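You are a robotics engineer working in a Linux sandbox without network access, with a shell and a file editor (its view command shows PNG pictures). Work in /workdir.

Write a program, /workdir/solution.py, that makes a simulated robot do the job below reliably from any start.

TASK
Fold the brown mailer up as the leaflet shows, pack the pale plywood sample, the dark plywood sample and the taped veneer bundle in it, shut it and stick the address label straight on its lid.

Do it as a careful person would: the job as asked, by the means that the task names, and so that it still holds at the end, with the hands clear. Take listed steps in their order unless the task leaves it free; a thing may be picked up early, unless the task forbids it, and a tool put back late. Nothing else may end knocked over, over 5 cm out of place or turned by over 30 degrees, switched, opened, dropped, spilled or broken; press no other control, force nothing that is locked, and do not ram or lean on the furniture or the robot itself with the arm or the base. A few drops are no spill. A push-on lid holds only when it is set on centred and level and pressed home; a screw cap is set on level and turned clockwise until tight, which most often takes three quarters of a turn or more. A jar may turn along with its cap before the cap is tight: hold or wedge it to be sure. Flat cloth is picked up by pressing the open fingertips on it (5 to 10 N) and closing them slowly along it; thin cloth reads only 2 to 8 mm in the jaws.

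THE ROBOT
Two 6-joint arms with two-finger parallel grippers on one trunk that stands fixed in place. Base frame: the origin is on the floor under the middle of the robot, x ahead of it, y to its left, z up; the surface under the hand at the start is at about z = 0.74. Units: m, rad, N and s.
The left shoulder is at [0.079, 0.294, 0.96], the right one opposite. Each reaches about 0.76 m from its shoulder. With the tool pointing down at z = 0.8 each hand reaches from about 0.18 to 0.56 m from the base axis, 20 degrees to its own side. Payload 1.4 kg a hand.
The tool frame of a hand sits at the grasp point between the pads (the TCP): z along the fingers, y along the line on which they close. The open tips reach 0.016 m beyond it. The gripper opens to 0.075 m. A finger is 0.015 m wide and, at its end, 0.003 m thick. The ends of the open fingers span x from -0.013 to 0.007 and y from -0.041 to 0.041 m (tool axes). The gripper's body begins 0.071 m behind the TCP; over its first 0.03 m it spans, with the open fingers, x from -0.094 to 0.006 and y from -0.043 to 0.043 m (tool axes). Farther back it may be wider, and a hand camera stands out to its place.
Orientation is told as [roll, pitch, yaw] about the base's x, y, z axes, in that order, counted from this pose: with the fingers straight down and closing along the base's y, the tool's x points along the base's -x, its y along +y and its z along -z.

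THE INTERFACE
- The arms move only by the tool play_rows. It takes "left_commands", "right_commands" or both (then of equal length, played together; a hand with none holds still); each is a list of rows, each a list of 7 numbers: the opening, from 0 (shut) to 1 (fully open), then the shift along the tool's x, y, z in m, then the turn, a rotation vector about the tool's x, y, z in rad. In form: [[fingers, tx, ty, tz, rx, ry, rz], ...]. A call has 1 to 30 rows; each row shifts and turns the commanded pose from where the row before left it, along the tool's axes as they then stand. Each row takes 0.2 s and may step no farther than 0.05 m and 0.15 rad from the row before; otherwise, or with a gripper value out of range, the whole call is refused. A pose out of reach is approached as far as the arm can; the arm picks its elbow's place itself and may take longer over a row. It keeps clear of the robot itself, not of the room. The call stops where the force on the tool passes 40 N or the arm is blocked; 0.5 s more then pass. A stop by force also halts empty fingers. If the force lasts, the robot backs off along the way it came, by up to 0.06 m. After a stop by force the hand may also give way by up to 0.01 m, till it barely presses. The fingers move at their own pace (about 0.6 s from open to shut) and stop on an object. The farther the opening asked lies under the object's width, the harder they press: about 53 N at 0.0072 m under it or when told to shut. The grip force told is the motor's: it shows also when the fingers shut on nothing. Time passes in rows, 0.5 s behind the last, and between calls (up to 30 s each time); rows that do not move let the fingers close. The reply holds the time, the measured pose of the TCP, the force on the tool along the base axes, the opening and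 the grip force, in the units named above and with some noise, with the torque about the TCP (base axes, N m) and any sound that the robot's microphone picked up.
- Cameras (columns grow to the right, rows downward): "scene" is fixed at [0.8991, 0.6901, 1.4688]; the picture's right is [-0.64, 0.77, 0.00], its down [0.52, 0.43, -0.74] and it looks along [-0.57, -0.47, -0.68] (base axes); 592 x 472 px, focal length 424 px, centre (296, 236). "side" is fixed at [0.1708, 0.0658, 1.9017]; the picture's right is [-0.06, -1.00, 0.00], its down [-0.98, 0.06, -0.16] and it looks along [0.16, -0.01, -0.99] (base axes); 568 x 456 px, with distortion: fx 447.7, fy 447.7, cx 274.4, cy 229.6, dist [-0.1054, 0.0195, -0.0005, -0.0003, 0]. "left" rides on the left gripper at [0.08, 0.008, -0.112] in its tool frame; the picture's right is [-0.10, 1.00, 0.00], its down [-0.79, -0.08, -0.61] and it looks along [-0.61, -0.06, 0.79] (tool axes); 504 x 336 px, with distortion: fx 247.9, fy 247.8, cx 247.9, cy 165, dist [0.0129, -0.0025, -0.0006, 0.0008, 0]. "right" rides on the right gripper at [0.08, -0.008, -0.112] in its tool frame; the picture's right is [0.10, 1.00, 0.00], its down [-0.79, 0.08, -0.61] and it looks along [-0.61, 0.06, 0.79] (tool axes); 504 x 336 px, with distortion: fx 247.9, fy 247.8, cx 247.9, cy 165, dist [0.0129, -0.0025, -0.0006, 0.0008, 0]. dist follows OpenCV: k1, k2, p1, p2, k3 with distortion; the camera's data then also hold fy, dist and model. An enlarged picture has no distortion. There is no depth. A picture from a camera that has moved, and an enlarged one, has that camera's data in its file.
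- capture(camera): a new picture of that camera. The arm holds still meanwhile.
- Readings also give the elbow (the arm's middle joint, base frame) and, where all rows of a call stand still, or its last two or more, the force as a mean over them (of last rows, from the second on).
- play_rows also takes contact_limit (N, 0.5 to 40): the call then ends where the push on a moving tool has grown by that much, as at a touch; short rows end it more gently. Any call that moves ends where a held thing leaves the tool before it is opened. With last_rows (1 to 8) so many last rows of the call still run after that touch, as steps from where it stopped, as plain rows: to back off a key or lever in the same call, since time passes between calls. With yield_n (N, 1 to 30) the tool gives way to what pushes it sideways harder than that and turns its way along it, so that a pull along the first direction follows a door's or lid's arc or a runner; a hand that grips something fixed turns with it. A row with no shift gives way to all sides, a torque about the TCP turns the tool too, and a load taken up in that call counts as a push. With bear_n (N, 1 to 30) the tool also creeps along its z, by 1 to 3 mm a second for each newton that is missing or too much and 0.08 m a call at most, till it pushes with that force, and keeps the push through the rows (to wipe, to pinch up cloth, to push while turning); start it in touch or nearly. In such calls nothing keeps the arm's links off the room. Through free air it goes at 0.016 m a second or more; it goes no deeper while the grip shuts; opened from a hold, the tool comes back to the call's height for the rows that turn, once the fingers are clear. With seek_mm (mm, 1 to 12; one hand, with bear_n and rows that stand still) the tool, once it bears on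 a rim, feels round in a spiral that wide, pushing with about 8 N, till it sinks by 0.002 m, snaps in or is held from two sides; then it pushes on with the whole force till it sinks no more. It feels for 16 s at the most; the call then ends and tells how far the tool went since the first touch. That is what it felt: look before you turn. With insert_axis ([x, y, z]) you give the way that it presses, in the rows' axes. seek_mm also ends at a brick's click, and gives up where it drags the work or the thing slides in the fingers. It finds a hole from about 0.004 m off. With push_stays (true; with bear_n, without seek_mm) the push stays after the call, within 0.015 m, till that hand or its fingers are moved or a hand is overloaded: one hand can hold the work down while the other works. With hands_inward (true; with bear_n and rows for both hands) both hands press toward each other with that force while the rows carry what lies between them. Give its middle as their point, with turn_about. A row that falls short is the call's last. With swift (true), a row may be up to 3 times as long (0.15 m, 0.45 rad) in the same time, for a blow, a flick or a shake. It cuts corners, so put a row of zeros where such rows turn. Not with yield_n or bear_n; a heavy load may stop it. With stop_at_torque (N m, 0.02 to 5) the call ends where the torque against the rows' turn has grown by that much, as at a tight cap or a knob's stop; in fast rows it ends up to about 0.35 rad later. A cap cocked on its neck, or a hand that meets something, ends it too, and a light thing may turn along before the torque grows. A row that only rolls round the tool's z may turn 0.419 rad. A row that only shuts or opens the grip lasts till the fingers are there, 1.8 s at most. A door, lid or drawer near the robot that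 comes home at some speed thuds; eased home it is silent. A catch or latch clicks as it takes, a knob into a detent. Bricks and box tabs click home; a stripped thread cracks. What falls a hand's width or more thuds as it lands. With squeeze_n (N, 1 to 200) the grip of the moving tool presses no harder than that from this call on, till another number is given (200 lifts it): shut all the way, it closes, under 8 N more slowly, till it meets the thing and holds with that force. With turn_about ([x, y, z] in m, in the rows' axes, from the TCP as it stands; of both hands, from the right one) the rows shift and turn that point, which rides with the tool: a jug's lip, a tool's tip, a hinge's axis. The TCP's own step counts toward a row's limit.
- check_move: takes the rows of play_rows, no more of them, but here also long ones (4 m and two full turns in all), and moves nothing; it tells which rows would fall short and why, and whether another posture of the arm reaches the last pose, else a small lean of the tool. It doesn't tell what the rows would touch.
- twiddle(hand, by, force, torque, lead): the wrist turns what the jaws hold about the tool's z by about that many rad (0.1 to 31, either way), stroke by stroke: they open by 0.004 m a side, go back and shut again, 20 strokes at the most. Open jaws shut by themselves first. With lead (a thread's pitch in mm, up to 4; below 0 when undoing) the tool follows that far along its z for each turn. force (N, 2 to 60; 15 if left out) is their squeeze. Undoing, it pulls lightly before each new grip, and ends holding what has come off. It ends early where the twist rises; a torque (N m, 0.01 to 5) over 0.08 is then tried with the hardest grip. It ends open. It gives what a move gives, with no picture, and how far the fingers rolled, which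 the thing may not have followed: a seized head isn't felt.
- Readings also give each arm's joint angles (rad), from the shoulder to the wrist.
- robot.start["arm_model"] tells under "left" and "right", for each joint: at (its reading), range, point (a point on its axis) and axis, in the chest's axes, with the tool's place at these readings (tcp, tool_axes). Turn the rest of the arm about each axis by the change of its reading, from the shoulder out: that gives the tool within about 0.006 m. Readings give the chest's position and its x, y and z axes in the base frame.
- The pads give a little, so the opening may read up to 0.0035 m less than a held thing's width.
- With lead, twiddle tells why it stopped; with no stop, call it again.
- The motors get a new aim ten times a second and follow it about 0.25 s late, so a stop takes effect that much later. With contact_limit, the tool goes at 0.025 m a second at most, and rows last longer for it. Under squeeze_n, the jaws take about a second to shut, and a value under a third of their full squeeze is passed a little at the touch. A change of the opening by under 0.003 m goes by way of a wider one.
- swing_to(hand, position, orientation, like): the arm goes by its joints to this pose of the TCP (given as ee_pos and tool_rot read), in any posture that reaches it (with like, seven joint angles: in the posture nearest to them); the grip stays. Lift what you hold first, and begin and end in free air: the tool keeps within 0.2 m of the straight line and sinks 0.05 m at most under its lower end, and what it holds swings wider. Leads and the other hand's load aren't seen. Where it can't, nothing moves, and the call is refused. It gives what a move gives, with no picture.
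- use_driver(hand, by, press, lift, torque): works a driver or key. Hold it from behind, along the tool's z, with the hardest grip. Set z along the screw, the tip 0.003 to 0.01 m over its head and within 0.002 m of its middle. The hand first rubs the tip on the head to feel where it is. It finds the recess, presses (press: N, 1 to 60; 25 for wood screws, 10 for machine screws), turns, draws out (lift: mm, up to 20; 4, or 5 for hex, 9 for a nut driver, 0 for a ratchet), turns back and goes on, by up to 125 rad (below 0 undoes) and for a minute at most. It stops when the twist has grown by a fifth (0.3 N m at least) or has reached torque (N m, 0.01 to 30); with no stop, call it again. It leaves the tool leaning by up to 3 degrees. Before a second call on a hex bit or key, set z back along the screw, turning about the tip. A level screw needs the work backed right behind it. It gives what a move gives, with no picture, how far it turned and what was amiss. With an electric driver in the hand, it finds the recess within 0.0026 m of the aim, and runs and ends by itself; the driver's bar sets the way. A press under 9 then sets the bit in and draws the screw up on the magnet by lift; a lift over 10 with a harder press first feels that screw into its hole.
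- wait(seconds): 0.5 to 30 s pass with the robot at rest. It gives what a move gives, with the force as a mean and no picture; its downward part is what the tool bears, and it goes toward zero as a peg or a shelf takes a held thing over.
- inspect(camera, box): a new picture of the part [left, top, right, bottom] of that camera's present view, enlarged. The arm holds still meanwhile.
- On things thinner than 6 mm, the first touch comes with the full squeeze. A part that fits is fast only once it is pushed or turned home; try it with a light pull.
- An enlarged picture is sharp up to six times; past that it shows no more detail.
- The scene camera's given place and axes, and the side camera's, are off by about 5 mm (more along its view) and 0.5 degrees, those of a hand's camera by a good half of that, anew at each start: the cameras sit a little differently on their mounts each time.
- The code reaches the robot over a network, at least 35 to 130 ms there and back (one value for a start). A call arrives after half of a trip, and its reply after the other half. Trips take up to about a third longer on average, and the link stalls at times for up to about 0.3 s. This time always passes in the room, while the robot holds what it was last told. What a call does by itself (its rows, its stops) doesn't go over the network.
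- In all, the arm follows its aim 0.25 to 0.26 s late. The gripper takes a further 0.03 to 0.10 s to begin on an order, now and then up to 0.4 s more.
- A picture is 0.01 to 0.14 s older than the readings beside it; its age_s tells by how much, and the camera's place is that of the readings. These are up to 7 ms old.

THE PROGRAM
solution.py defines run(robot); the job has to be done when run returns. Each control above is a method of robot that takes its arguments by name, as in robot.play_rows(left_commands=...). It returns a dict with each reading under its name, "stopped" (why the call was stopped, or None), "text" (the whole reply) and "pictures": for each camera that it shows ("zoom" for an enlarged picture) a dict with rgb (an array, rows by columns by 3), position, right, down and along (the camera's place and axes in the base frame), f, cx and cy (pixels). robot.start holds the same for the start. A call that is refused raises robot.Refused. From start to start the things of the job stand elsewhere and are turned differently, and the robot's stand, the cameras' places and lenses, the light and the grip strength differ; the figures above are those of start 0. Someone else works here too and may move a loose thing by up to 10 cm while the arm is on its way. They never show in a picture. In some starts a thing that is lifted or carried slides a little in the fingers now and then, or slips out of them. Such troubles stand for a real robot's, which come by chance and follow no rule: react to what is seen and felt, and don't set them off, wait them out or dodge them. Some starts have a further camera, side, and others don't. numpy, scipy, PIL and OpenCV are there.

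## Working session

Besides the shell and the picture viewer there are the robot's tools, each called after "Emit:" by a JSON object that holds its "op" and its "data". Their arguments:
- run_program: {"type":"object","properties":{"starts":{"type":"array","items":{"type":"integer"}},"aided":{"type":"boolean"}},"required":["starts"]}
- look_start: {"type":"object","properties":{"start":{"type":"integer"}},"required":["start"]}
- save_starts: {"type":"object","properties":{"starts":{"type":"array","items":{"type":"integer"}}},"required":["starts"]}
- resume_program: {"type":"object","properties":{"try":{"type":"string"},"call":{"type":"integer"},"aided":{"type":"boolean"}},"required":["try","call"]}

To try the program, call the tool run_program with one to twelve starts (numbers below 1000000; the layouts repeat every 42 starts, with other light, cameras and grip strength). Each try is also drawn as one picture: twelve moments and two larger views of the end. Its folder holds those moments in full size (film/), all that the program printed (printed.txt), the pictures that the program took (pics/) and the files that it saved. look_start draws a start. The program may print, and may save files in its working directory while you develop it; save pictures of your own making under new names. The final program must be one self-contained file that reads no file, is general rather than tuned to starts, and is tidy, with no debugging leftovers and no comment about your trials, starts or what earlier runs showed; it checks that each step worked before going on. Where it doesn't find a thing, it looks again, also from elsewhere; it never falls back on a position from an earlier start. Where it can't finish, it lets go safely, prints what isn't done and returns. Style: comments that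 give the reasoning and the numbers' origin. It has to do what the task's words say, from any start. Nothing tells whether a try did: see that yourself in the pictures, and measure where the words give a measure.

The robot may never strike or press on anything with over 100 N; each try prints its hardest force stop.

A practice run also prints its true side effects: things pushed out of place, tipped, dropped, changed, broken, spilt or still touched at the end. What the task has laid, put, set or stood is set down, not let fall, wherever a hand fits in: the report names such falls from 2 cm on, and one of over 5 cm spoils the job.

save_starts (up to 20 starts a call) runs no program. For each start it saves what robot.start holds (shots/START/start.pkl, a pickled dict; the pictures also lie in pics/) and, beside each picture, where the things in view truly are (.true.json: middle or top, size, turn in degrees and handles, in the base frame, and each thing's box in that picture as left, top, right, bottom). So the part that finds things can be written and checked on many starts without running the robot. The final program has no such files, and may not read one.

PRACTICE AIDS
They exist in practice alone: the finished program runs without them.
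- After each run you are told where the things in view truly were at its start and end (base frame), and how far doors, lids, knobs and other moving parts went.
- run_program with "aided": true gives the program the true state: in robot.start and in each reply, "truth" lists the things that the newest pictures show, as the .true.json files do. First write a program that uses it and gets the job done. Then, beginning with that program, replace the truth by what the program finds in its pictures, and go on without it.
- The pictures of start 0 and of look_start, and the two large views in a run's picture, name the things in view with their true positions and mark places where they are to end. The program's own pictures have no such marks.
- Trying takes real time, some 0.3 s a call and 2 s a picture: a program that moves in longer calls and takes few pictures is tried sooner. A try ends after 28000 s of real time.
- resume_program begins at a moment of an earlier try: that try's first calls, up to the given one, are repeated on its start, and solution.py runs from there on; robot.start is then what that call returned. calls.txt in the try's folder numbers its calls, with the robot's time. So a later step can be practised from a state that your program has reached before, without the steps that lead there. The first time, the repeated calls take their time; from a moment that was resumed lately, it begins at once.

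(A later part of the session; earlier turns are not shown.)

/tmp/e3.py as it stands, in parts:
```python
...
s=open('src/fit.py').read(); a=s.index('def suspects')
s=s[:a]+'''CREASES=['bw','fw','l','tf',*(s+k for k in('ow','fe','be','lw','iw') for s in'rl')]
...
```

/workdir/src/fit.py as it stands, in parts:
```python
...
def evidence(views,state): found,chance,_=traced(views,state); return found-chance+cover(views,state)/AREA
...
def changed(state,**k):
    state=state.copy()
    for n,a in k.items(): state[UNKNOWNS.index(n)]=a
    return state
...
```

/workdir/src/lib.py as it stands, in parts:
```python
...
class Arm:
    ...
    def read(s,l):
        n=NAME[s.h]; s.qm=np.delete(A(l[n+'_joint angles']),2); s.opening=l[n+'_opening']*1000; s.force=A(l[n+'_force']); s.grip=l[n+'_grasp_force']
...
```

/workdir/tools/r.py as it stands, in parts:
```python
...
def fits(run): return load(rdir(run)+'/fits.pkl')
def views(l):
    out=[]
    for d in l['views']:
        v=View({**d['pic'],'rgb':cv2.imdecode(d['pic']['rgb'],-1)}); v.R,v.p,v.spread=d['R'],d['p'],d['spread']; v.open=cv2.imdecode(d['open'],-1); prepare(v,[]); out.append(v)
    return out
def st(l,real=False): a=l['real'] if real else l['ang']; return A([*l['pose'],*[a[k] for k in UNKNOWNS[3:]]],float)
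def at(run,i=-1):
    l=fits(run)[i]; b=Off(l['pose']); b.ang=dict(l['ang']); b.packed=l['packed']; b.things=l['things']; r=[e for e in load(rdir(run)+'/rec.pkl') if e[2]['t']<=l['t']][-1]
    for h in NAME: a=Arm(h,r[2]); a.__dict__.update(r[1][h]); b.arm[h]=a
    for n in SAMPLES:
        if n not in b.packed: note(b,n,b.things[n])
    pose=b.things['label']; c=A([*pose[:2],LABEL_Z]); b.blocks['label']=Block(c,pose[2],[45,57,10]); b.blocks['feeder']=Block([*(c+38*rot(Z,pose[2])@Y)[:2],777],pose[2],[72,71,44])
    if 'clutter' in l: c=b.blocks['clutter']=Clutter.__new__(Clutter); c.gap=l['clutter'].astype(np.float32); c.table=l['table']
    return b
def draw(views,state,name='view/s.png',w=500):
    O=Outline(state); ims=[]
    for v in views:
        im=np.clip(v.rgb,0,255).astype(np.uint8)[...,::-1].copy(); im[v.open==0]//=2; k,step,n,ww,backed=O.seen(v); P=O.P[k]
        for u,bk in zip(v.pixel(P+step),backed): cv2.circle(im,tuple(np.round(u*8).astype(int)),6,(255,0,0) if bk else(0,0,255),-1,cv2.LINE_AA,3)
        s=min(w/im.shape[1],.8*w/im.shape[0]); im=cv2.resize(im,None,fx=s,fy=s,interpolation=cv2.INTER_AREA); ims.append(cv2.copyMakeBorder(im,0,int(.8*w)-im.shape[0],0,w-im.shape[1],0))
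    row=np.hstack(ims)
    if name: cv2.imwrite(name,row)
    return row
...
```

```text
truly, parts that move: brown mailer right wall top turns from 90 (shut) to 0 (open) degrees: 0 at the start, 0 to 96.4 on the way, 80.6 at the end; brown mailer right outer wall turns from 90 (shut) to 0 (open) degrees: 0 at the start, -0.3 to 90.4 on the way, 89.6 at the end; brown mailer right inner wall turns from 90 (shut) to 0 (open) degrees: 0 at the start, 0 to 111.2 on the way, 98.7 at the end; brown mailer right front ear turns from 90 (shut) to 0 (open) degrees: -0 at the start, -1.7 to 142.9 on the way, 89.5 at the end; brown mailer right back ear turns from 90 (shut) to 0 (open) degrees: 0 at the start, 0 to 147 on the way, 89.5 at the end; brown mailer left front ear turns from 90 (shut) to 0 (open) degrees: -0 at the start, -13.4 to 146 on the way, 89.5 at the end; brown mailer left wall top turns from 90 (shut) to 0 (open) degrees: 0 at the start, 0 to 89 on the way, 87.4 at the end; brown mailer left outer wall turns from 90 (shut) to 0 (open) degrees: 0 at the start, 0 to 90.4 on the way, 89.5 at the end

start 257: the program ran to its end; ended at 1279 s after 708 calls; force stops 0; side effects: none; picture: runs/068_start257/film.png
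truly, at the start (base frame, m): brown mailer middle [0.513, 0.09, 0.741], turned 146.0 degrees; pale plywood sample middle [0.33, 0.344, 0.749], turned 159.0 degrees; brown mailer inside top [0.511, 0.086, 0.743], turned 146.0 degrees; dark plywood sample middle [0.494, 0.38, 0.749], turned 36.0 degrees; taped veneer bundle middle [0.368, -0.365, 0.749], turned -10.0 degrees; address label middle [0.641, -0.166, 0.815], turned -98.0 degrees; brown mailer right inner wall middle [0.345, 0.205, 0.741], turned to 0.0 degrees (shut 90.0, open 0.0); brown mailer right wall top middle [0.373, 0.185, 0.741], turned to 0.0 degrees (shut 90.0, open 0.0); brown mailer right outer wall middle [0.402, 0.166, 0.741], turned to 0.0 degrees (shut 90.0, open 0.0); brown mailer right front ear middle [0.46, 0.237, 0.741], turned to -0.0 degrees (shut 90.0, open 0.0); brown mailer right back ear middle [0.356, 0.086, 0.741], turned to 0.0 degrees (shut 90.0, open 0.0); brown mailer right lid wing middle [0.313, 0.002, 0.741], turned to 0.0 degrees (shut 90.0, open 0.0); brown mailer front wall middle [0.566, 0.166, 0.741], turned to 0.0 degrees (shut 90.0, open 0.0); brown mailer back wall middle [0.461, 0.013, 0.741], turned to -0.0 degrees (shut 90.0, open 0.0); brown mailer tuck flap middle [0.36, -0.135, 0.741], turned to -0.0 degrees (shut 90.0, open 0.0); brown mailer lid middle [0.409, -0.063, 0.741], turned to -0.0 degrees (shut 90.0, open 0.0)
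truly, at the end (base frame, m): brown mailer middle [0.417, 0.07, 0.741], turned -77.0 degrees; pale plywood sample middle [0.434, 0.041, 0.752], turned -166.0 degrees; brown mailer inside top [0.421, 0.071, 0.743], turned -77.0 degrees; dark plywood sample middle [0.432, 0.034, 0.77], turned 19.0 degrees; taped veneer bundle middle [0.414, 0.099, 0.752], turned 16.0 degrees; address label middle [0.418, 0.052, 0.803], turned -74.0 degrees; brown mailer left wall top middle [0.394, 0.168, 0.805], turned to 79.1 degrees (shut 90.0, open 0.0); brown mailer left front ear middle [0.36, 0.16, 0.773], turned to 89.5 degrees (shut 90.0, open 0.0); brown mailer left outer wall middle [0.393, 0.171, 0.773], turned to 89.6 degrees (shut 90.0, open 0.0); brown mailer left inner wall middle [0.395, 0.164, 0.775], turned to 100.1 degrees (shut 90.0, open 0.0); brown mailer left lid wing middle [0.405, 0.158, 0.779], turned to 100.7 degrees (shut 90.0, open 0.0); brown mailer left back ear middle [0.431, 0.177, 0.775], turned to 89.6 degrees (shut 90.0, open 0.0); brown mailer lid middle [0.426, 0.072, 0.802], turned to 98.5 degrees (shut 90.0, open 0.0); brown mailer front wall middle [0.357, 0.056, 0.773], turned to 88.0 degrees (shut 90.0, open 0.0); brown mailer tuck flap middle [0.364, 0.058, 0.772], turned to 80.2 degrees (shut 90.0, open 0.0); brown mailer right wall top middle [0.441, -0.027, 0.805], turned to 80.2 degrees (shut 90.0, open 0.0)
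truly, parts that move: brown mailer right inner wall turns from 90 (shut) to 0 (open) degrees: 0 at the start, -0.3 to 111.8 on the way, 99 at the end; brown mailer right wall top turns from 90 (shut) to 0 (open) degrees: 0 at the start, -0.3 to 97.6 on the way, 80.2 at the end; brown mailer right outer wall turns from 90 (shut) to 0 (open) degrees: 0 at the start, -0.2 to 90.4 on the way, 89.6 at the end; brown mailer right front ear turns from 90 (shut) to 0 (open) degrees: -0 at the start, -26.1 to 138.5 on the way, 89.5 at the end; brown mailer right back ear turns from 90 (shut) to 0 (open) degrees: 0 at the start, -1.1 to 142.9 on the way, 89.7 at the end; brown mailer right lid wing turns from 90 (shut) to 0 (open) degrees: 0 at the start, 0 to 169.9 on the way, 101.6 at the end; brown mailer front wall turns from 90 (shut) to 0 (open) degrees: 0 at the start, 0 to 145.8 on the way, 88 at the end; brown mailer back wall turns from 90 (shut) to 0 (open) degrees: -0 at the start, -0.1 to 89.8 on the way, 83.6 at the end

start 258: the program ran to its end; ended at 1041 s after 558 calls; force stops 0; side effects: none; picture: runs/068_start258/film.png
truly, at the start (base frame, m): brown mailer middle [0.47, 0.152, 0.741], turned -179.0 degrees; pale plywood sample middle [0.347, 0.494, 0.749], turned 139.0 degrees; brown mailer inside top [0.47, 0.148, 0.743], turned -179.0 degrees; dark plywood sample middle [0.55, 0.467, 0.749], turned -157.0 degrees; taped veneer bundle middle [0.325, -0.322, 0.749], turned 160.0 degrees; address label middle [0.508, -0.25, 0.815], turned -90.0 degrees; label feeder middle [0.546, -0.25, 0.777], turned -90.0 degrees; brown mailer right front ear middle [0.341, 0.241, 0.741], turned to -0.0 degrees (shut 90.0, open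 0.0); brown mailer tuck flap middle [0.475, -0.12, 0.741], turned to -0.0 degrees (shut 90.0, open 0.0); brown mailer right lid wing middle [0.358, -0.036, 0.741], turned to 0.0 degrees (shut 90.0, open 0.0); brown mailer right inner wall middle [0.266, 0.148, 0.741], turned to 0.0 degrees (shut 90.0, open 0.0); brown mailer front wall middle [0.468, 0.245, 0.741], turned to 0.0 degrees (shut 90.0, open 0.0)
truly, at the end (base frame, m): brown mailer middle [0.406, 0.105, 0.741], turned -105.0 degrees; pale plywood sample middle [0.398, 0.075, 0.752], turned 167.0 degrees; brown mailer inside top [0.41, 0.104, 0.743], turned -105.0 degrees; dark plywood sample middle [0.415, 0.134, 0.752], turned 164.0 degrees; taped veneer bundle middle [0.273, -0.328, 0.749], turned 158.0 degrees; address label middle [0.508, -0.25, 0.815], turned -90.0 degrees; brown mailer left lid wing middle [0.48, 0.174, 0.867], turned to 102.8 degrees (shut 90.0, open 0.0); brown mailer left wall top middle [0.432, 0.201, 0.805], turned to 81.1 degrees (shut 90.0, open 0.0); brown mailer tuck flap middle [0.488, 0.082, 0.951], turned to -0.0 degrees (shut 90.0, open 0.0); brown mailer left front ear middle [0.399, 0.21, 0.772], turned to 89.5 degrees (shut 90.0, open 0.0); brown mailer front wall middle [0.346, 0.121, 0.773], turned to 88.6 degrees (shut 90.0, open 0.0); brown mailer left inner wall middle [0.431, 0.198, 0.775], turned to 98.2 degrees (shut 90.0, open 0.0); brown mailer left outer wall middle [0.433, 0.204, 0.773], turned to 89.6 degrees (shut 90.0, open 0.0); brown mailer lid middle [0.478, 0.085, 0.864], turned to -0.8 degrees (shut 90.0, open 0.0); brown mailer left back ear middle [0.468, 0.191, 0.774], turned to 89.5 degrees (shut 90.0, open 0.0); brown mailer right lid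 wing middle [0.433, 0.006, 0.867], turned to 99.8 degrees (shut 90.0, open 0.0)
truly, parts that move: brown mailer right front ear turns from 90 (shut) to 0 (open) degrees: -0 at the start, -14.9 to 145 on the way, 89.5 at the end; brown mailer tuck flap turns from 90 (shut) to 0 (open) degrees: -0 at the start, -0 to -0 on the way, -0 at the end; brown mailer right lid wing turns from 90 (shut) to 0 (open) degrees: 0 at the start, 0 to 166.6 on the way, 99.8 at the end; brown mailer right inner wall turns from 90 (shut) to 0 (open) degrees: 0 at the start, -0.8 to 108.4 on the way, 93.9 at the end; brown mailer front wall turns from 90 (shut) to 0 (open) degrees: 0 at the start, 0 to 142 on the way, 88.6 at the end; brown mailer right outer wall turns from 90 (shut) to 0 (open) degrees: 0 at the start, -0.1 to 90.4 on the way, 89.6 at the end; brown mailer right wall top turns from 90 (shut) to 0 (open) degrees: 0 at the start, -1 to 88.4 on the way, 85.4 at the end; brown mailer left front ear turns from 90 (shut) to 0 (open) degrees: -0 at the start, -0.9 to 147 on the way, 89.5 at the end

start 259: the program ran to its end; ended at 1212 s after 669 calls; force stops 0; side effects: none; picture: runs/068_start259/film.png
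truly, at the start (base frame, m): brown mailer middle [0.424, 0.028, 0.741], turned -119.0 degrees; pale plywood sample middle [0.392, 0.307, 0.749], turned -126.0 degrees; brown mailer inside top [0.427, 0.026, 0.743], turned -119.0 degrees; dark plywood sample middle [0.581, 0.372, 0.749], turned -15.0 degrees; taped veneer bundle middle [0.296, -0.358, 0.749], turned 31.0 degrees; address label middle [0.477, -0.392, 0.815], turned -64.0 degrees; brown mailer right inner wall middle [0.324, -0.151, 0.741], turned to 0.0 degrees (shut 90.0, open 0.0); brown mailer right wall top middle [0.34, -0.121, 0.741], turned to 0.0 degrees (shut 90.0, open 0.0); brown mailer right outer wall middle [0.357, -0.09, 0.741], turned to 0.0 degrees (shut 90.0, open 0.0); brown mailer right front ear middle [0.281, -0.039, 0.741], turned to -0.0 degrees (shut 90.0, open 0.0); brown mailer right back ear middle [0.441, -0.128, 0.741], turned to 0.0 degrees (shut 90.0, open 0.0); brown mailer front wall middle [0.343, 0.073, 0.741], turned to 0.0 degrees (shut 90.0, open 0.0); brown mailer left front ear middle [0.406, 0.183, 0.741], turned to -0.0 degrees (shut 90.0, open 0.0); brown mailer left outer wall middle [0.49, 0.145, 0.741], turned to 0.0 degrees (shut 90.0, open 0.0); brown mailer right lid wing middle [0.529, -0.164, 0.741], turned to 0.0 degrees (shut 90.0, open 0.0); brown mailer back wall middle [0.505, -0.018, 0.741], turned to -0.0 degrees (shut 90.0, open 0.0)
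truly, at the end (base frame, m): brown mailer middle [0.428, 0.035, 0.741], turned -102.0 degrees; pale plywood sample middle [0.44, 0.064, 0.752], turned 167.0 degrees; brown mailer inside top [0.432, 0.034, 0.743], turned -102.0 degrees; dark plywood sample middle [0.445, 0.066, 0.77], turned -18.0 degrees; taped veneer bundle middle [0.429, 0.005, 0.752], turned 165.0 degrees; address label middle [0.419, 0.015, 0.803], turned -108.0 degrees; brown mailer left wall top middle [0.449, 0.133, 0.805], turned to 80.7 degrees (shut 90.0, open 0.0); brown mailer left front ear middle [0.415, 0.14, 0.773], turned to 89.5 degrees (shut 90.0, open 0.0); brown mailer right wall top middle [0.406, -0.063, 0.805], turned to 79.2 degrees (shut 90.0, open 0.0); brown mailer left outer wall middle [0.45, 0.136, 0.773], turned to 89.6 degrees (shut 90.0, open 0.0); brown mailer left inner wall middle [0.449, 0.129, 0.775], turned to 98.6 degrees (shut 90.0, open 0.0); brown mailer left lid wing middle [0.455, 0.121, 0.779], turned to 95.6 degrees (shut 90.0, open 0.0); brown mailer front wall middle [0.366, 0.048, 0.773], turned to 87.7 degrees (shut 90.0, open 0.0); brown mailer right front ear middle [0.372, -0.055, 0.773], turned to 89.5 degrees (shut 90.0, open 0.0); brown mailer tuck flap middle [0.374, 0.047, 0.772], turned to 80.2 degrees (shut 90.0, open 0.0); brown mailer right outer wall middle [0.405, -0.066, 0.773], turned to 89.6 degrees (shut 90.0, open 0.0)
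truly, parts that move: brown mailer right inner wall turns from 90 (shut) to 0 (open) degrees: 0 at the start, 0 to 108.6 on the way, 100 at the end; brown mailer right wall top turns from 90 (shut) to 0 (open) degrees: 0 at the start, 0 to 88.6 on the way, 79.2 at the end; brown mailer right outer wall turns from 90 (shut) to 0 (open) degrees: 0 at the start, 0 to 90.4 on the way, 89.6 at the end; brown mailer right front ear turns from 90 (shut) to 0 (open) degrees: -0 at the start, -15.1 to 143.7 on the way, 89.5 at the end; brown mailer right back ear turns from 90 (shut) to 0 (open) degrees: 0 at the start, 0 to 147.2 on the way, 89.5 at the end; brown mailer front wall turns from 90 (shut) to 0 (open) degrees: 0 at the start, 0 to 143.4 on the way, 87.7 at the end; brown mailer left front ear turns from 90 (shut) to 0 (open) degrees: -0 at the start, -15.1 to 151.1 on the way, 89.5 at the end; brown mailer left outer wall turns from 90 (shut) to 0 (open) degrees: 0 at the start, -1.2 to 90.4 on the way, 89.6 at the end

start 260: the program ran to its end; ended at 1221 s after 682 calls; force stops 0; side effects: none; picture: runs/068_start260/film.png
truly, at the start (base frame, m): brown mailer middle [0.394, 0.018, 0.741], turned -116.0 degrees; pale plywood sample middle [0.363, 0.293, 0.749], turned 120.0 degrees; brown mailer inside top [0.398, 0.016, 0.743], turned -116.0 degrees; dark plywood sample middle [0.526, 0.448, 0.749], turned -57.0 degrees; taped veneer bundle middle [0.43, -0.428, 0.749], turned -118.0 degrees; address label middle [0.669, -0.284, 0.815], turned -123.0 degrees; brown mailer left front ear middle [0.368, 0.173, 0.741], turned to -0.0 degrees (shut 90.0, open 0.0); brown mailer left outer wall middle [0.453, 0.139, 0.741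], turned to 0.0 degrees (shut 90.0, open 0.0); brown mailer left wall top middle [0.469, 0.171, 0.741], turned to 0.0 degrees (shut 90.0, open 0.0); brown mailer left inner wall middle [0.484, 0.201, 0.741], turned to 0.0 degrees (shut 90.0, open 0.0); brown mailer front wall middle [0.311, 0.059, 0.741], turned to 0.0 degrees (shut 90.0, open 0.0); brown mailer left back ear middle [0.532, 0.092, 0.741], turned to 0.0 degrees (shut 90.0, open 0.0); brown mailer back wall middle [0.478, -0.023, 0.741], turned to -0.0 degrees (shut 90.0, open 0.0); brown mailer right front ear middle [0.256, -0.056, 0.741], turned to -0.0 degrees (shut 90.0, open 0.0); brown mailer right outer wall middle [0.335, -0.103, 0.741], turned to 0.0 degrees (shut 90.0, open 0.0); brown mailer left lid wing middle [0.611, 0.04, 0.741], turned to 0.0 degrees (shut 90.0, open 0.0)
truly, at the end (base frame, m): brown mailer middle [0.416, -0.01, 0.741], turned -79.0 degrees; pale plywood sample middle [0.428, -0.043, 0.752], turned -167.0 degrees; brown mailer inside top [0.42, -0.01, 0.743], turned -79.0 degrees; dark plywood sample middle [0.431, -0.048, 0.77], turned 16.0 degrees; taped veneer bundle middle [0.413, 0.015, 0.752], turned -169.0 degrees; address label middle [0.325, -0.267, 0.992], turned 63.0 degrees; brown mailer left wall top middle [0.397, 0.088, 0.805], turned to 86.3 degrees (shut 90.0, open 0.0); brown mailer right wall top middle [0.436, -0.109, 0.805], turned to 81.3 degrees (shut 90.0, open 0.0); brown mailer right front ear middle [0.402, -0.115, 0.773], turned to 89.5 degrees (shut 90.0, open 0.0); brown mailer left front ear middle [0.362, 0.081, 0.773], turned to 89.5 degrees (shut 90.0, open 0.0); brown mailer left outer wall middle [0.396, 0.091, 0.773], turned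 to 89.5 degrees (shut 90.0, open 0.0); brown mailer left inner wall middle [0.397, 0.084, 0.774], turned to 93.0 degrees (shut 90.0, open 0.0); brown mailer right outer wall middle [0.437, -0.112, 0.773], turned to 89.6 degrees (shut 90.0, open 0.0); brown mailer right inner wall middle [0.435, -0.105, 0.775], turned to 97.9 degrees (shut 90.0, open 0.0); brown mailer left lid wing middle [0.407, 0.076, 0.779], turned to 102.8 degrees (shut 90.0, open 0.0); brown mailer right lid wing middle [0.442, -0.097, 0.779], turned to 95.5 degrees (shut 90.0, open 0.0)
truly, parts that move: brown mailer left front ear turns from 90 (shut) to 0 (open) degrees: -0 at the start, -9.5 to 142.8 on the way, 89.5 at the end; brown mailer left outer wall turns from 90 (shut) to 0 (open) degrees: 0 at the start, -1.1 to 90.4 on the way, 89.5 at the end; brown mailer left wall top turns from 90 (shut) to 0 (open) degrees: 0 at the start, -0.3 to 88.8 on the way, 86.3 at the end; brown mailer left inner wall turns from 90 (shut) to 0 (open) degrees: 0 at the start, -0.1 to 109.8 on the way, 93 at the end; brown mailer front wall turns from 90 (shut) to 0 (open) degrees: 0 at the start, 0 to 144.4 on the way, 88 at the end; brown mailer left back ear turns from 90 (shut) to 0 (open) degrees: 0 at the start, 0 to 149.8 on the way, 89.5 at the end; brown mailer back wall turns from 90 (shut) to 0 (open) degrees: -0 at the start, -0.2 to 89.9 on the way, 84.2 at the end; brown mailer right front ear turns from 90 (shut) to 0 (open) degrees: -0 at the start, -22.5 to 144.6 on the way, 89.5 at the end

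start 262: the program ran to its end; ended at 1357 s after 707 calls; force stops 0; side effects: none; picture: runs/068_start262/film.png
truly, at the start (base frame, m): brown mailer middle [0.422, 0.069, 0.741], turned -116.0 degrees; pale plywood sample middle [0.555, 0.474, 0.749], turned -95.0 degrees; brown mailer inside top [0.425, 0.067, 0.743], turned -116.0 degrees; dark plywood sample middle [0.396, 0.352, 0.749], turned -44.0 degrees; taped veneer bundle middle [0.351, -0.317, 0.749], turned -124.0 degrees; address label middle [0.471, -0.249, 0.815], turned -61.0 degrees; brown mailer right inner wall middle [0.332, -0.115, 0.741], turned to 0.0 degrees (shut 90.0, open 0.0); brown mailer right wall top middle [0.347, -0.084, 0.741], turned to 0.0 degrees (shut 90.0, open 0.0); brown mailer left front ear middle [0.395, 0.223, 0.741], turned to -0.0 degrees (shut 90.0, open 0.0); brown mailer right outer wall middle [0.363, -0.053, 0.741], turned to 0.0 degrees (shut 90.0, open 0.0); brown mailer front wall middle [0.338, 0.109, 0.741], turned to 0.0 degrees (shut 90.0, open 0.0); brown mailer right front ear middle [0.283, -0.006, 0.741], turned to -0.0 degrees (shut 90.0, open 0.0); brown mailer right back ear middle [0.448, -0.086, 0.741], turned to 0.0 degrees (shut 90.0, open 0.0); brown mailer left outer wall middle [0.481, 0.19, 0.741], turned to 0.0 degrees (shut 90.0, open 0.0); brown mailer left wall top middle [0.496, 0.222, 0.741], turned to 0.0 degrees (shut 90.0, open 0.0); brown mailer left inner wall middle [0.511, 0.252, 0.741], turned to 0.0 degrees (shut 90.0, open 0.0)
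truly, at the end (base frame, m): brown mailer middle [0.436, 0.033, 0.741], turned -76.0 degrees; pale plywood sample middle [0.43, 0.068, 0.77], turned -168.0 degrees; brown mailer inside top [0.44, 0.034, 0.743], turned -76.0 degrees; dark plywood sample middle [0.43, 0.062, 0.752], turned 14.0 degrees; taped veneer bundle middle [0.449, -0.002, 0.752], turned -168.0 degrees; address label middle [0.435, 0.012, 0.803], turned -73.0 degrees; brown mailer left wall top middle [0.411, 0.131, 0.805], turned to 81.0 degrees (shut 90.0, open 0.0); brown mailer left front ear middle [0.377, 0.122, 0.773], turned to 89.5 degrees (shut 90.0, open 0.0); brown mailer left outer wall middle [0.41, 0.134, 0.773], turned to 89.6 degrees (shut 90.0, open 0.0); brown mailer left inner wall middle [0.412, 0.127, 0.775], turned to 98.2 degrees (shut 90.0, open 0.0); brown mailer left lid wing middle [0.422, 0.121, 0.779], turned to 98.3 degrees (shut 90.0, open 0.0); brown mailer left back ear middle [0.448, 0.14, 0.775], turned to 89.8 degrees (shut 90.0, open 0.0); label feeder middle [0.504, -0.231, 0.777], turned -61.0 degrees; brown mailer right wall top middle [0.461, -0.064, 0.805], turned to 79.6 degrees (shut 90.0, open 0.0); brown mailer right front ear middle [0.427, -0.072, 0.773], turned to 89.5 degrees (shut 90.0, open 0.0); brown mailer lid middle [0.444, 0.036, 0.802], turned to 98.5 degrees (shut 90.0, open 0.0)
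truly, parts that move: brown mailer right inner wall turns from 90 (shut) to 0 (open) degrees: 0 at the start, 0 to 110.8 on the way, 99.6 at the end; brown mailer right wall top turns from 90 (shut) to 0 (open) degrees: 0 at the start, 0 to 89.9 on the way, 79.6 at the end; brown mailer left front ear turns from 90 (shut) to 0 (open) degrees: -0 at the start, -17.5 to 144.8 on the way, 89.5 at the end; brown mailer right outer wall turns from 90 (shut) to 0 (open) degrees: 0 at the start, -0.1 to 90.4 on the way, 89.6 at the end; brown mailer front wall turns from 90 (shut) to 0 (open) degrees: 0 at the start, 0 to 142.6 on the way, 87.3 at the end; brown mailer right front ear turns from 90 (shut) to 0 (open) degrees: -0 at the start, -6 to 141.8 on the way, 89.5 at the end; brown mailer right back ear turns from 90 (shut) to 0 (open) degrees: 0 at the start, -0.2 to 144.4 on the way, 89.5 at the end; brown mailer left outer wall turns from 90 (shut) to 0 (open) degrees: 0 at the start, -1.7 to 90.4 on the way, 89.6 at the end

start 263: the program ran to its end; ended at 1448 s after 810 calls; force stops 0; side effects: none; picture: runs/068_start263/film.png
truly, at the start (base frame, m): brown mailer middle [0.336, -0.01, 0.741], turned -92.0 degrees; pale plywood sample middle [0.466, 0.264, 0.749], turned -44.0 degrees; brown mailer inside top [0.34, -0.01, 0.743], turned -92.0 degrees; dark plywood sample middle [0.421, 0.385, 0.749], turned 136.0 degrees; taped veneer bundle middle [0.285, -0.457, 0.749], turned -121.0 degrees; address label middle [0.626, -0.303, 0.815], turned -61.0 degrees; brown mailer left outer wall middle [0.34, 0.125, 0.741], turned to 0.0 degrees (shut 90.0, open 0.0); brown mailer left wall top middle [0.341, 0.16, 0.741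], turned to 0.0 degrees (shut 90.0, open 0.0); brown mailer left front ear middle [0.248, 0.12, 0.741], turned to -0.0 degrees (shut 90.0, open 0.0); brown mailer left inner wall middle [0.343, 0.194, 0.741], turned to 0.0 degrees (shut 90.0, open 0.0); brown mailer left back ear middle [0.432, 0.114, 0.741], turned to 0.0 degrees (shut 90.0, open 0.0); brown mailer front wall middle [0.243, -0.007, 0.741], turned to 0.0 degrees (shut 90.0, open 0.0); brown mailer right wall top middle [0.33, -0.18, 0.741], turned to 0.0 degrees (shut 90.0, open 0.0); brown mailer right outer wall middle [0.331, -0.145, 0.741], turned to 0.0 degrees (shut 90.0, open 0.0); brown mailer right inner wall middle [0.329, -0.214, 0.741], turned to 0.0 degrees (shut 90.0, open 0.0); brown mailer right front ear middle [0.24, -0.134, 0.741], turned to -0.0 degrees (shut 90.0, open 0.0)
truly, at the end (base frame, m): brown mailer middle [0.423, 0.036, 0.741], turned -74.0 degrees; pale plywood sample middle [0.417, 0.072, 0.752], turned 16.0 degrees; brown mailer inside top [0.427, 0.037, 0.743], turned -74.0 degrees; dark plywood sample middle [0.439, 0.011, 0.752], turned -163.0 degrees; taped veneer bundle middle [0.436, 0.003, 0.77], turned 17.0 degrees; address label middle [0.626, -0.303, 0.815], turned -61.0 degrees; brown mailer left lid wing middle [0.447, 0.133, 0.867], turned to 103.3 degrees (shut 90.0, open 0.0); brown mailer left wall top middle [0.396, 0.132, 0.805], turned to 80.1 degrees (shut 90.0, open 0.0); brown mailer tuck flap middle [0.474, 0.05, 0.937], turned to 64.3 degrees (shut 90.0, open 0.0); brown mailer left outer wall middle [0.395, 0.136, 0.773], turned to 89.6 degrees (shut 90.0, open 0.0); brown mailer left inner wall middle [0.397, 0.129, 0.775], turned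 to 99.1 degrees (shut 90.0, open 0.0); brown mailer left back ear middle [0.431, 0.143, 0.774], turned to 89.5 degrees (shut 90.0, open 0.0); brown mailer lid middle [0.493, 0.056, 0.864], turned to 1.6 degrees (shut 90.0, open 0.0); brown mailer right wall top middle [0.451, -0.06, 0.805], turned to 88.1 degrees (shut 90.0, open 0.0); brown mailer right front ear middle [0.417, -0.07, 0.773], turned to 89.5 degrees (shut 90.0, open 0.0); brown mailer right lid wing middle [0.495, -0.034, 0.867], turned to 103.1 degrees (shut 90.0, open 0.0)
truly, parts that move: brown mailer left outer wall turns from 90 (shut) to 0 (open) degrees: 0 at the start, -0.6 to 90.4 on the way, 89.6 at the end; brown mailer left wall top turns from 90 (shut) to 0 (open) degrees: 0 at the start, 0 to 92.2 on the way, 80.1 at the end; brown mailer left front ear turns from 90 (shut) to 0 (open) degrees: -0 at the start, -2.4 to 143.1 on the way, 89.5 at the end; brown mailer left inner wall turns from 90 (shut) to 0 (open) degrees: 0 at the start, 0 to 109.4 on the way, 99.1 at the end; brown mailer left back ear turns from 90 (shut) to 0 (open) degrees: 0 at the start, 0 to 151.7 on the way, 89.5 at the end; brown mailer front wall turns from 90 (shut) to 0 (open) degrees: 0 at the start, 0 to 141.6 on the way, 87.9 at the end; brown mailer right wall top turns from 90 (shut) to 0 (open) degrees: 0 at the start, 0 to 94.1 on the way, 88.1 at the end; brown mailer right outer wall turns from 90 (shut) to 0 (open) degrees: 0 at the start, 0 to 90.4 on the way, 89.5 at the end

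start 264: the program ran to its end; ended at 1201 s after 660 calls; force stops 0; side effects: none; picture: runs/068_start264/film.png
truly, at the start (base frame, m): brown mailer middle [0.464, 0.131, 0.741], turned 142.0 degrees; pale plywood sample middle [0.321, 0.402, 0.749], turned -47.0 degrees; brown mailer inside top [0.462, 0.128, 0.743], turned 142.0 degrees; dark plywood sample middle [0.572, 0.336, 0.749], turned -5.0 degrees; taped veneer bundle middle [0.361, -0.33, 0.749], turned 126.0 degrees; address label middle [0.457, -0.356, 0.815], turned -89.0 degrees; brown mailer tuck flap middle [0.296, -0.083, 0.741], turned to -0.0 degrees (shut 90.0, open 0.0); brown mailer lid middle [0.35, -0.014, 0.741], turned to -0.0 degrees (shut 90.0, open 0.0); brown mailer right lid wing middle [0.259, 0.057, 0.741], turned to 0.0 degrees (shut 90.0, open 0.0); brown mailer left lid wing middle [0.441, -0.086, 0.741], turned to 0.0 degrees (shut 90.0, open 0.0); brown mailer back wall middle [0.407, 0.058, 0.741], turned to -0.0 degrees (shut 90.0, open 0.0); brown mailer right wall top middle [0.331, 0.236, 0.741], turned to 0.0 degrees (shut 90.0, open 0.0); brown mailer right inner wall middle [0.304, 0.258, 0.741], turned to 0.0 degrees (shut 90.0, open 0.0); brown mailer right outer wall middle [0.358, 0.215, 0.741], turned to 0.0 degrees (shut 90.0, open 0.0); brown mailer right back ear middle [0.308, 0.138, 0.741], turned to 0.0 degrees (shut 90.0, open 0.0); brown mailer right front ear middle [0.421, 0.282, 0.741], turned to -0.0 degrees (shut 90.0, open 0.0)
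truly, at the end (base frame, m): brown mailer middle [0.416, 0.048, 0.741], turned -102.0 degrees; pale plywood sample middle [0.428, 0.087, 0.77], turned -15.0 degrees; brown mailer inside top [0.42, 0.048, 0.743], turned -102.0 degrees; dark plywood sample middle [0.416, 0.018, 0.752], turned -13.0 degrees; taped veneer bundle middle [0.428, 0.079, 0.752], turned 166.0 degrees; address label middle [0.457, -0.356, 0.815], turned -89.0 degrees; brown mailer left lid wing middle [0.484, 0.123, 0.867], turned to 101.6 degrees (shut 90.0, open 0.0); brown mailer left wall top middle [0.437, 0.146, 0.805], turned to 80.8 degrees (shut 90.0, open 0.0); brown mailer left front ear middle [0.403, 0.154, 0.772], turned to 89.5 degrees (shut 90.0, open 0.0); brown mailer tuck flap middle [0.469, 0.037, 0.938], turned to 64.2 degrees (shut 90.0, open 0.0); brown mailer right lid wing middle [0.447, -0.047, 0.867], turned to 103.3 degrees (shut 90.0, open 0.0); brown mailer left outer wall middle [0.438, 0.149, 0.773], turned to 89.6 degrees (shut 90.0, open 0.0); brown mailer left inner wall middle [0.437, 0.143, 0.775], turned to 98.4 degrees (shut 90.0, open 0.0); brown mailer right wall top middle [0.394, -0.049, 0.805], turned to 79.0 degrees (shut 90.0, open 0.0); brown mailer front wall middle [0.355, 0.062, 0.773], turned to 88.4 degrees (shut 90.0, open 0.0); label feeder middle [0.495, -0.355, 0.777], turned -89.0 degrees
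truly, parts that move: brown mailer tuck flap turns from 90 (shut) to 0 (open) degrees: -0 at the start, -0.3 to 108 on the way, 64.2 at the end; brown mailer lid turns from 90 (shut) to 0 (open) degrees: -0 at the start, -11.3 to 7.2 on the way, 1.5 at the end; brown mailer right lid wing turns from 90 (shut) to 0 (open) degrees: 0 at the start, 0 to 172 on the way, 103.3 at the end; brown mailer left lid wing turns from 90 (shut) to 0 (open) degrees: 0 at the start, 0 to 172 on the way, 101.6 at the end; brown mailer back wall turns from 90 (shut) to 0 (open) degrees: -0 at the start, -0.1 to 90.1 on the way, 83.6 at the end; brown mailer right wall top turns from 90 (shut) to 0 (open) degrees: 0 at the start, -0.3 to 87.9 on the way, 79 at the end; brown mailer right inner wall turns from 90 (shut) to 0 (open) degrees: 0 at the start, -0.2 to 109.6 on the way, 100.2 at the end; brown mailer right outer wall turns from 90 (shut) to 0 (open) degrees: 0 at the start, 0 to 90.4 on the way, 89.6 at the end

start 265: the program ran to its end; ended at 1462 s after 797 calls; force stops 0; side effects: none; picture: runs/068_start265/film.png
truly, at the start (base frame, m): brown mailer middle [0.28, -0.018, 0.741], turned -83.0 degrees; pale plywood sample middle [0.406, 0.333, 0.749], turned -50.0 degrees; brown mailer inside top [0.284, -0.017, 0.743], turned -83.0 degrees; dark plywood sample middle [0.543, 0.229, 0.749], turned 99.0 degrees; taped veneer bundle middle [0.294, -0.392, 0.749], turned -75.0 degrees; address label middle [0.451, -0.303, 0.815], turned -112.0 degrees; brown mailer right inner wall middle [0.304, -0.22, 0.741], turned to 0.0 degrees (shut 90.0, open 0.0); brown mailer right wall top middle [0.3, -0.186, 0.741], turned to 0.0 degrees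 (shut 90.0, open 0.0); brown mailer left back ear middle [0.356, 0.12, 0.741], turned to 0.0 degrees (shut 90.0, open 0.0); brown mailer left outer wall middle [0.264, 0.116, 0.741], turned to 0.0 degrees (shut 90.0, open 0.0); brown mailer right outer wall middle [0.296, -0.152, 0.741], turned to 0.0 degrees (shut 90.0, open 0.0); brown mailer left wall top middle [0.26, 0.151, 0.741], turned to 0.0 degrees (shut 90.0, open 0.0); brown mailer right back ear middle [0.386, -0.133, 0.741], turned to 0.0 degrees (shut 90.0, open 0.0); brown mailer left inner wall middle [0.256, 0.185, 0.741], turned to 0.0 degrees (shut 90.0, open 0.0); brown mailer back wall middle [0.373, -0.007, 0.741], turned to -0.0 degrees (shut 90.0, open 0.0); brown mailer left lid wing middle [0.451, 0.119, 0.741], turned to 0.0 degrees (shut 90.0, open 0.0)
truly, at the end (base frame, m): brown mailer middle [0.435, 0.023, 0.741], turned -101.0 degrees; pale plywood sample middle [0.451, 0.06, 0.77], turned -17.0 degrees; brown mailer inside top [0.439, 0.022, 0.743], turned -101.0 degrees; dark plywood sample middle [0.43, -0.006, 0.752], turned -12.0 degrees; taped veneer bundle middle [0.446, 0.056, 0.752], turned -11.0 degrees; address label middle [0.451, -0.303, 0.815], turned -112.0 degrees; brown mailer tuck flap middle [0.376, 0.034, 0.869], turned to 49.6 degrees (shut 90.0, open 0.0); brown mailer left lid wing middle [0.454, 0.112, 0.822], turned to 93.3 degrees (shut 90.0, open 0.0); brown mailer right lid wing middle [0.42, -0.063, 0.822], turned to 103.0 degrees (shut 90.0, open 0.0); brown mailer right wall top middle [0.416, -0.076, 0.805], turned to 80.2 degrees (shut 90.0, open 0.0); brown mailer left wall top middle [0.455, 0.121, 0.805], turned to 80.7 degrees (shut 90.0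, open 0.0); brown mailer left front ear middle [0.421, 0.128, 0.772], turned to 89.6 degrees (shut 90.0, open 0.0); label feeder middle [0.486, -0.317, 0.777], turned -112.0 degrees; brown mailer right front ear middle [0.383, -0.069, 0.772], turned to 89.6 degrees (shut 90.0, open 0.0); brown mailer right outer wall middle [0.415, -0.079, 0.773], turned to 89.6 degrees (shut 90.0, open 0.0); brown mailer right inner wall middle [0.417, -0.072, 0.775], turned to 99.0 degrees (shut 90.0, open 0.0)
truly, parts that move: brown mailer right inner wall turns from 90 (shut) to 0 (open) degrees: 0 at the start, -0.4 to 110.6 on the way, 99 at the end; brown mailer right wall top turns from 90 (shut) to 0 (open) degrees: 0 at the start, -0.6 to 91.4 on the way, 80.2 at the end; brown mailer left back ear turns from 90 (shut) to 0 (open) degrees: 0 at the start, -0.3 to 152.2 on the way, 89.9 at the end; brown mailer left outer wall turns from 90 (shut) to 0 (open) degrees: 0 at the start, -1.4 to 90.4 on the way, 89.6 at the end; brown mailer right outer wall turns from 90 (shut) to 0 (open) degrees: 0 at the start, -0.1 to 90.4 on the way, 89.6 at the end; brown mailer left wall top turns from 90 (shut) to 0 (open) degrees: 0 at the start, 0 to 98.5 on the way, 80.7 at the end; brown mailer right back ear turns from 90 (shut) to 0 (open) degrees: 0 at the start, -0.3 to 147.3 on the way, 89.5 at the end; brown mailer left inner wall turns from 90 (shut) to 0 (open) degrees: 0 at the start, 0 to 109.4 on the way, 98.7 at the end

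start 266: the program ran to its end; ended at 1200 s after 641 calls; force stops 0; side effects: none; picture: runs/068_start266/film.png
truly, at the start (base frame, m): brown mailer middle [0.287, -0.062, 0.741], turned -71.0 degrees; pale plywood sample middle [0.492, 0.39, 0.749], turned -93.0 degrees; brown mailer inside top [0.291, -0.06, 0.743], turned -71.0 degrees; dark plywood sample middle [0.471, 0.195, 0.749], turned 1.0 degrees; taped veneer bundle middle [0.291, -0.387, 0.749], turned 174.0 degrees; address label middle [0.592, -0.343, 0.815], turned -86.0 degrees; brown mailer right outer wall middle [0.332, -0.189, 0.741], turned to 0.0 degrees (shut 90.0, open 0.0); brown mailer right wall top middle [0.343, -0.222, 0.741], turned to 0.0 degrees (shut 90.0, open 0.0); brown mailer right front ear middle [0.243, -0.212, 0.741], turned to -0.0 degrees (shut 90.0, open 0.0); brown mailer front wall middle [0.2, -0.092, 0.741], turned to 0.0 degrees (shut 90.0, open 0.0); brown mailer right back ear middle [0.416, -0.152, 0.741], turned to 0.0 degrees (shut 90.0, open 0.0); brown mailer back wall middle [0.375, -0.031, 0.741], turned to -0.0 degrees (shut 90.0, open 0.0); brown mailer left outer wall middle [0.243, 0.066, 0.741], turned to 0.0 degrees (shut 90.0, open 0.0); brown mailer right inner wall middle [0.355, -0.254, 0.741], turned to 0.0 degrees (shut 90.0, open 0.0); brown mailer left wall top middle [0.232, 0.099, 0.741], turned to 0.0 degrees (shut 90.0, open 0.0); brown mailer left back ear middle [0.332, 0.089, 0.741], turned to 0.0 degrees (shut 90.0, open 0.0)
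truly, at the end (base frame, m): brown mailer middle [0.406, 0.029, 0.741], turned -104.0 degrees; pale plywood sample middle [0.492, 0.39, 0.749], turned -93.0 degrees; brown mailer inside top [0.41, 0.028, 0.743], turned -104.0 degrees; dark plywood sample middle [0.38, 0.45, 0.749], turned 1.0 degrees; taped veneer bundle middle [0.371, -0.502, 0.749], turned 60.0 degrees; address label middle [0.592, -0.343, 0.815], turned -86.0 degrees; brown mailer right lid wing middle [0.436, -0.068, 0.867], turned to 102.9 degrees (shut 90.0, open 0.0); brown mailer left wall top middle [0.431, 0.126, 0.805], turned to 80.8 degrees (shut 90.0, open 0.0); brown mailer left lid wing middle [0.478, 0.101, 0.867], turned to 103.1 degrees (shut 90.0, open 0.0); brown mailer left front ear middle [0.397, 0.135, 0.772], turned to 89.5 degrees (shut 90.0, open 0.0); brown mailer right wall top middle [0.382, -0.068, 0.805], turned to 88.2 degrees (shut 90.0, open 0.0); brown mailer left outer wall middle [0.431, 0.13, 0.773], turned to 89.6 degrees (shut 90.0, open 0.0); brown mailer left inner wall middle [0.43, 0.123, 0.775], turned to 98.5 degrees (shut 90.0, open 0.0); brown mailer tuck flap middle [0.488, 0.009, 0.951], turned to 0.0 degrees (shut 90.0, open 0.0); brown mailer right front ear middle [0.348, -0.059, 0.772], turned to 89.5 degrees (shut 90.0, open 0.0); brown mailer right outer wall middle [0.381, -0.071, 0.773], turned to 89.5 degrees (shut 90.0, open 0.0)
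truly, parts that move: brown mailer right outer wall turns from 90 (shut) to 0 (open) degrees: 0 at the start, 0 to 90.4 on the way, 89.5 at the end; brown mailer right wall top turns from 90 (shut) to 0 (open) degrees: 0 at the start, 0 to 88.8 on the way, 88.2 at the end; brown mailer right front ear turns from 90 (shut) to 0 (open) degrees: -0 at the start, -7.5 to 140.4 on the way, 89.5 at the end; brown mailer front wall turns from 90 (shut) to 0 (open) degrees: 0 at the start, 0 to 143.2 on the way, 88.3 at the end; brown mailer right back ear turns from 90 (shut) to 0 (open) degrees: 0 at the start, 0 to 146.4 on the way, 89.6 at the end; brown mailer back wall turns from 90 (shut) to 0 (open) degrees: -0 at the start, -0.7 to 89.5 on the way, 84.1 at the end; brown mailer left outer wall turns from 90 (shut) to 0 (open) degrees: 0 at the start, -1.5 to 90.4 on the way, 89.6 at the end; brown mailer right inner wall turns from 90 (shut) to 0 (open) degrees: 0 at the start, 0 to 110.1 on the way, 91.2 at the end
```

```bash
cd /workdir
for s in 258 260 263 264 265 266; do tools/brief.sh 068 $s | tail -n +1 | cut -c1-420 | awk 'NR==1||/SAMPL|LID|LABEL|FLAP|FAIL|RETRY/'; done
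```

```text
== 068_start258
 cal10/10 cal10/10 [469,147,-179]  | WALL: fw=4 !reach RETRY short !reach !reach fw32
WALL: rbe=18 carry [420,91,-107]  rbe=9 bw45 | EARS: lfe=0 lfe87 | EARS: rfe=0 rfe85 | SIDES: row=0 [416,105,-105] row25 | SIDES: low=1 [414,99,-105] low28 | IN: low=2 !click bw83 low0 | IN: row=6 !click row0 | WINGS: llw=2 llw101 | WINGS: rlw=1 rlw99 | SAMPL: sec=6 Ts  | SAMPL: thi=6 Tt  | SAMPL: fir=4 Tf RETRY no hand can carry a sample to its place 
SAMPL: fir=inf RETRY the arms find no way  | SAMPL: fir=inf RETRY the arms find no way  FAIL pack the samples [1, 1, 1, 1, 1, 1, 1, 1, 1, 1, 1, 1, 1, 1, 1, 3]
== 068_start260
WALL: fw=8 fw85 lfe-9 rfe-8 | EARS: lbe=0 lbe88 | EARS: rbe=4 [426,-30,-74] rbe87 | WALL: lbe=6 bw45 | EARS: rfe=0 rfe85 | EARS: lfe=1 lfe83 | SIDES: low=0 [420,-41,-75] low26 | SIDES: row=1 [417,-33,-75] row26 | IN: row=2 !click bw83 lbe81 row0 | IN: low=4 !click low0 | WINGS: llw=2 llw104 | WINGS: rlw=1 rlw102 | SAMPL: sec=9 Ts Ts [416,-7,-75] llw80 rlw95 | WINGS: llw=0 llw103 | SAMPL: thi=5 Tt  | SAMPL: fir=8 Tf  
LABEL: lab=0 RETRY no hand can bring the label to the lid 
LABEL: lab=0 RETRY no hand can bring the label to the lid  FAIL stick the label [1, 1, 1, 1, 1, 1, 1, 1, 1, 1, 1, 1, 2, 1, 1, 1, 
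== 068_start263
WINGS: rlw=2 rlw100 | WINGS: llw=1 llw103 | SAMPL: sec=6 Ts rlw92 | SAMPL: fir=4 Tf rlw84 | WINGS: rlw=0 rlw100 | SAMPL: thi=7 Tt Tt llw83 | WINGS: llw=0 llw104 | FLAP: tf=7 tf22 | FLAP: tf=4  | FLAP: tf=4  FAIL fold the tuck flap [1, 1, 1, 1, 1, 1, 1, 1, 1, 2, 1, 1, 3, 1, 1, 
== 068_start264
WINGS: rlw=2 rlw103 | WINGS: llw=2 llw102 | SAMPL: fir=8 Tf [418,59,-104] rlw83 | WINGS: rlw=0 rlw102 | SAMPL: sec=6 Ts  | SAMPL: thi=7 Tt Tt  | FLAP: tf=4 tf20 | FLAP: tf=1  | FLAP: tf=3  FAIL fold the tuck flap [1, 1, 1, 1, 1, 1, 1, 1, 1, 1, 1, 1, 2, 1, 1, 
== 068_start265
SAMPL: fir=8 Tf [422,29,-106] llw96 rlw81 | WINGS: rlw=0 rlw103 | SAMPL: thi=6 Tt  | SAMPL: sec=8 Ts  | FLAP: tf=4 tf48 | LID: l=4 [433,27,-101] l56 | LID: l=inf RETRY the arms find no way  | LID: l=inf RETRY the arms find no way  FAIL shut the lid [1, 1, 1, 1, 1, 1, 1, 1, 1, 1, 1, 1, 2, 1, 1, 1, 1, 
== 068_start266
WINGS: llw=1 llw104 | WINGS: rlw=2 rlw102 | SAMPL: fir=inf RETRY the arms find no way  | SAMPL: fir=inf RETRY the arms find no way  | SAMPL: fir=inf RETRY the arms find no way  FAIL pack the samples [1, 1, 1, 2, 1, 1, 1, 1, 1, 1, 1, 1, 1, 3] 259
```

```bash
cd /workdir; export OMP_NUM_THREADS=1; for s in 263 264; do sed -n '/STEP fold the tuck/,$p' runs/068_start$s/log.txt | grep -E "^(ANG|   fit|plan|held|top|open)" | cut -c1-200 | head -14; done; python3 - <<'E'
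exec(open('/workdir/tools/r.py').read())
rows=[]
for r in('068/263','068/264'):
    l=fits(r)[-3]; V=views(l); s=st(l); rows.append(draw(V,s,None,420)); print(l['guess'],l['likely']); print([(a,round(evidence(V,changed(s,tf=a)))) for a in range(0,80,6)])
cv2.imwrite('view/s.png',np.vstack(rows))
E
```

```text
plan twist tf 7.4 left [{'tf': 95, 'l': -8}, {'l': 0, 'tf': 54.0}] [-36.   88.3 201.2] [ 0.6 -0.1 -0.8] [-0.8 -0.1 -0.6] None
held 1328.7 L[-35 88 196] d[1 0 -5] F[-1 -1 0] o2 R[364 -179 298] d[4 1 -1] F[-2 -2 -2] o75 
top 1349.6 L[-33 77 185] d[3 -1 2] F[-1 0 6] o2 R[364 -178 298] d[4 1 -1] F[-1 -1 -1] o75 box[3 0 4]-1/2 tilt=0
open 1354.5 L[-37 68 194] d[-1 2 -2] F[0 -1 -2] o18 box[2 -1 1]-1/0 
   fit l 7 [0.5]
ANG 1362.8 q0.88 [423.  39. -74.] fw=88 bw=85 tf=22 rlw=99 llw=105  err[1.1 3.3 0.1] tf-29
plan twist tf 4.2 left [{'tf': 95, 'l': -8}, {'l': 0, 'tf': 54.0}] [-30.   75.3 200.3] [ 0.5  0.2 -0.8] [-0.9  0.1 -0.5] None
held 1372.8 L[-30 78 198] d[0 2 -3] F[0 2 1] R[369 -173 300] d[4 1 1] F[-1 -1 -1] o75 tf=52
top 1392.2 L[-31 78 187] d[-1 1 4] F[-1 0 4] R[369 -173 300] d[5 1 1] F[-1 -1 0] o75 box[3 -1 2]0/1 
open 1397.2 L[-30 72 201] d[0 6 6] F[0 0 -1] o18 l=4 tf=69
   fit l 6 [0.4]
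ANG 1405.0 q0.86 [423.  39. -74.] fw=88 bw=85 tf=21 rlw=99 llw=105  err[0.4 3.4 0.2] tf-43 rlw-4
plan twist tf 4.3 left [{'tf': 95, 'l': -8}, {'l': 0, 'tf': 54.0}] [-30.   74.6 200.5] [ 0.5  0.2 -0.8] [-0.9  0.1 -0.5] None
held 1415.2 L[-31 75 199] d[-1 1 -2] F[0 0 1] R[368 -172 299] d[4 2 0] F[0 0 -1] o75 
plan twist tf 4.6 right [{'tf': 95, 'l': -8}, {'l': 0, 'tf': 54.0}] [ 36.   87.9 201.2] [-0.6 -0.1 -0.8] [ 0.8 -0.1 -0.6] None
held 1081.1 L[-294 -128 300] d[-1 0 0] F[0 -2 -2] o75 R[35 89 198] d[-1 1 -4] F[-1 2 2] o2 box[12 1 2]0/0 
top 1102.0 L[-294 -128 301] d[-1 0 0] F[0 -1 -1] o75 R[33 78 185] d[-3 -2 2] F[1 -1 6] o2 box[12 3 3]2/2 tilt=0
open 1107.1 R[35 67 193] d[-1 -1 -2] F[-1 0 -1] o18 box[12 2 1]1/0 l=1
ANG 1115.2 q0.88 [ 416.   59. -103.] fw=88 bw=84 tf=20 rlw=101 llw=104  err[ 1.5 12.  -0.1] tf-30
plan twist tf 1.2 right [{'tf': 95, 'l': -8}, {'l': 0, 'tf': 54.0}] [ 30.   76.1 200.5] [-0.5  0.2 -0.8] [ 0.9  0.1 -0.5] None
held 1125.2 L[-296 -123 301] d[-1 2 1] F[0 -3 -1] o75 R[30 79 199] d[0 3 -1] F[2 -1 0] tf=52
top 1145.3 L[-296 -124 301] d[-2 2 0] F[1 -1 -1] o75 R[31 81 187] d[1 0 4] F[1 0 5] box[11 2 2]0/0 
open 1150.2 R[31 72 199] d[1 4 4] F[0 0 0] o18 l=5 tf=68
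ANG 1158.0 q0.86 [ 417.   60. -103.] fw=88 bw=84 tf=20 rlw=101 llw=104  err[ 1.8 12.3  0.2] tf-43
plan twist tf 3.2 right [{'tf': 95, 'l': -8}, {'l': 0, 'tf': 54.0}] [ 30.   74.2 200.6] [-0.5  0.2 -0.8] [ 0.9  0.1 -0.5] None
held 1168.3 L[-296 -124 299] d[-2 1 -1] F[1 -1 -1] o75 R[30 76 199] d[0 1 -2] F[1 0 -1] 
top 1187.6 L[-296 -124 300] d[-2 1 -1] F[1 -1 -1] o75 R[30 80 185] d[0 1 2] F[1 1 5] box[12 2 3]1/1 
open 1192.6 R[29 74 200] d[-1 7 5] F[-1 0 0] o18 
[422.2  37.8 -72.9   0.   88.2  84.1   0.   54.   90.   90.   90.   82.   96.   99.6  90.   90.   90.   82.   96.  104.2] ['tf']
[(0, 1088), (6, 1100), (12, 1111), (18, 1120), (24, 1138), (30, 1127), (36, 1123), (42, 1119), (48, 1120), (54, 1129), (60, 1104), (66, 1103), (72, 1097), (78, 1097)]
[ 415.    59.6 -103.8    0.    88.2   83.7    0.    54.    90.    90.    90.    82.    96.   101.7   90.    90.    90.    82.    96.   101.6] ['tf']
[(0, 1115), (6, 1125), (12, 1135), (18, 1151), (24, 1148), (30, 1143), (36, 1137), (42, 1134), (48, 1144), (54, 1134), (60, 1110), (66, 1105), (72, 1107), (78, 1103)]
```

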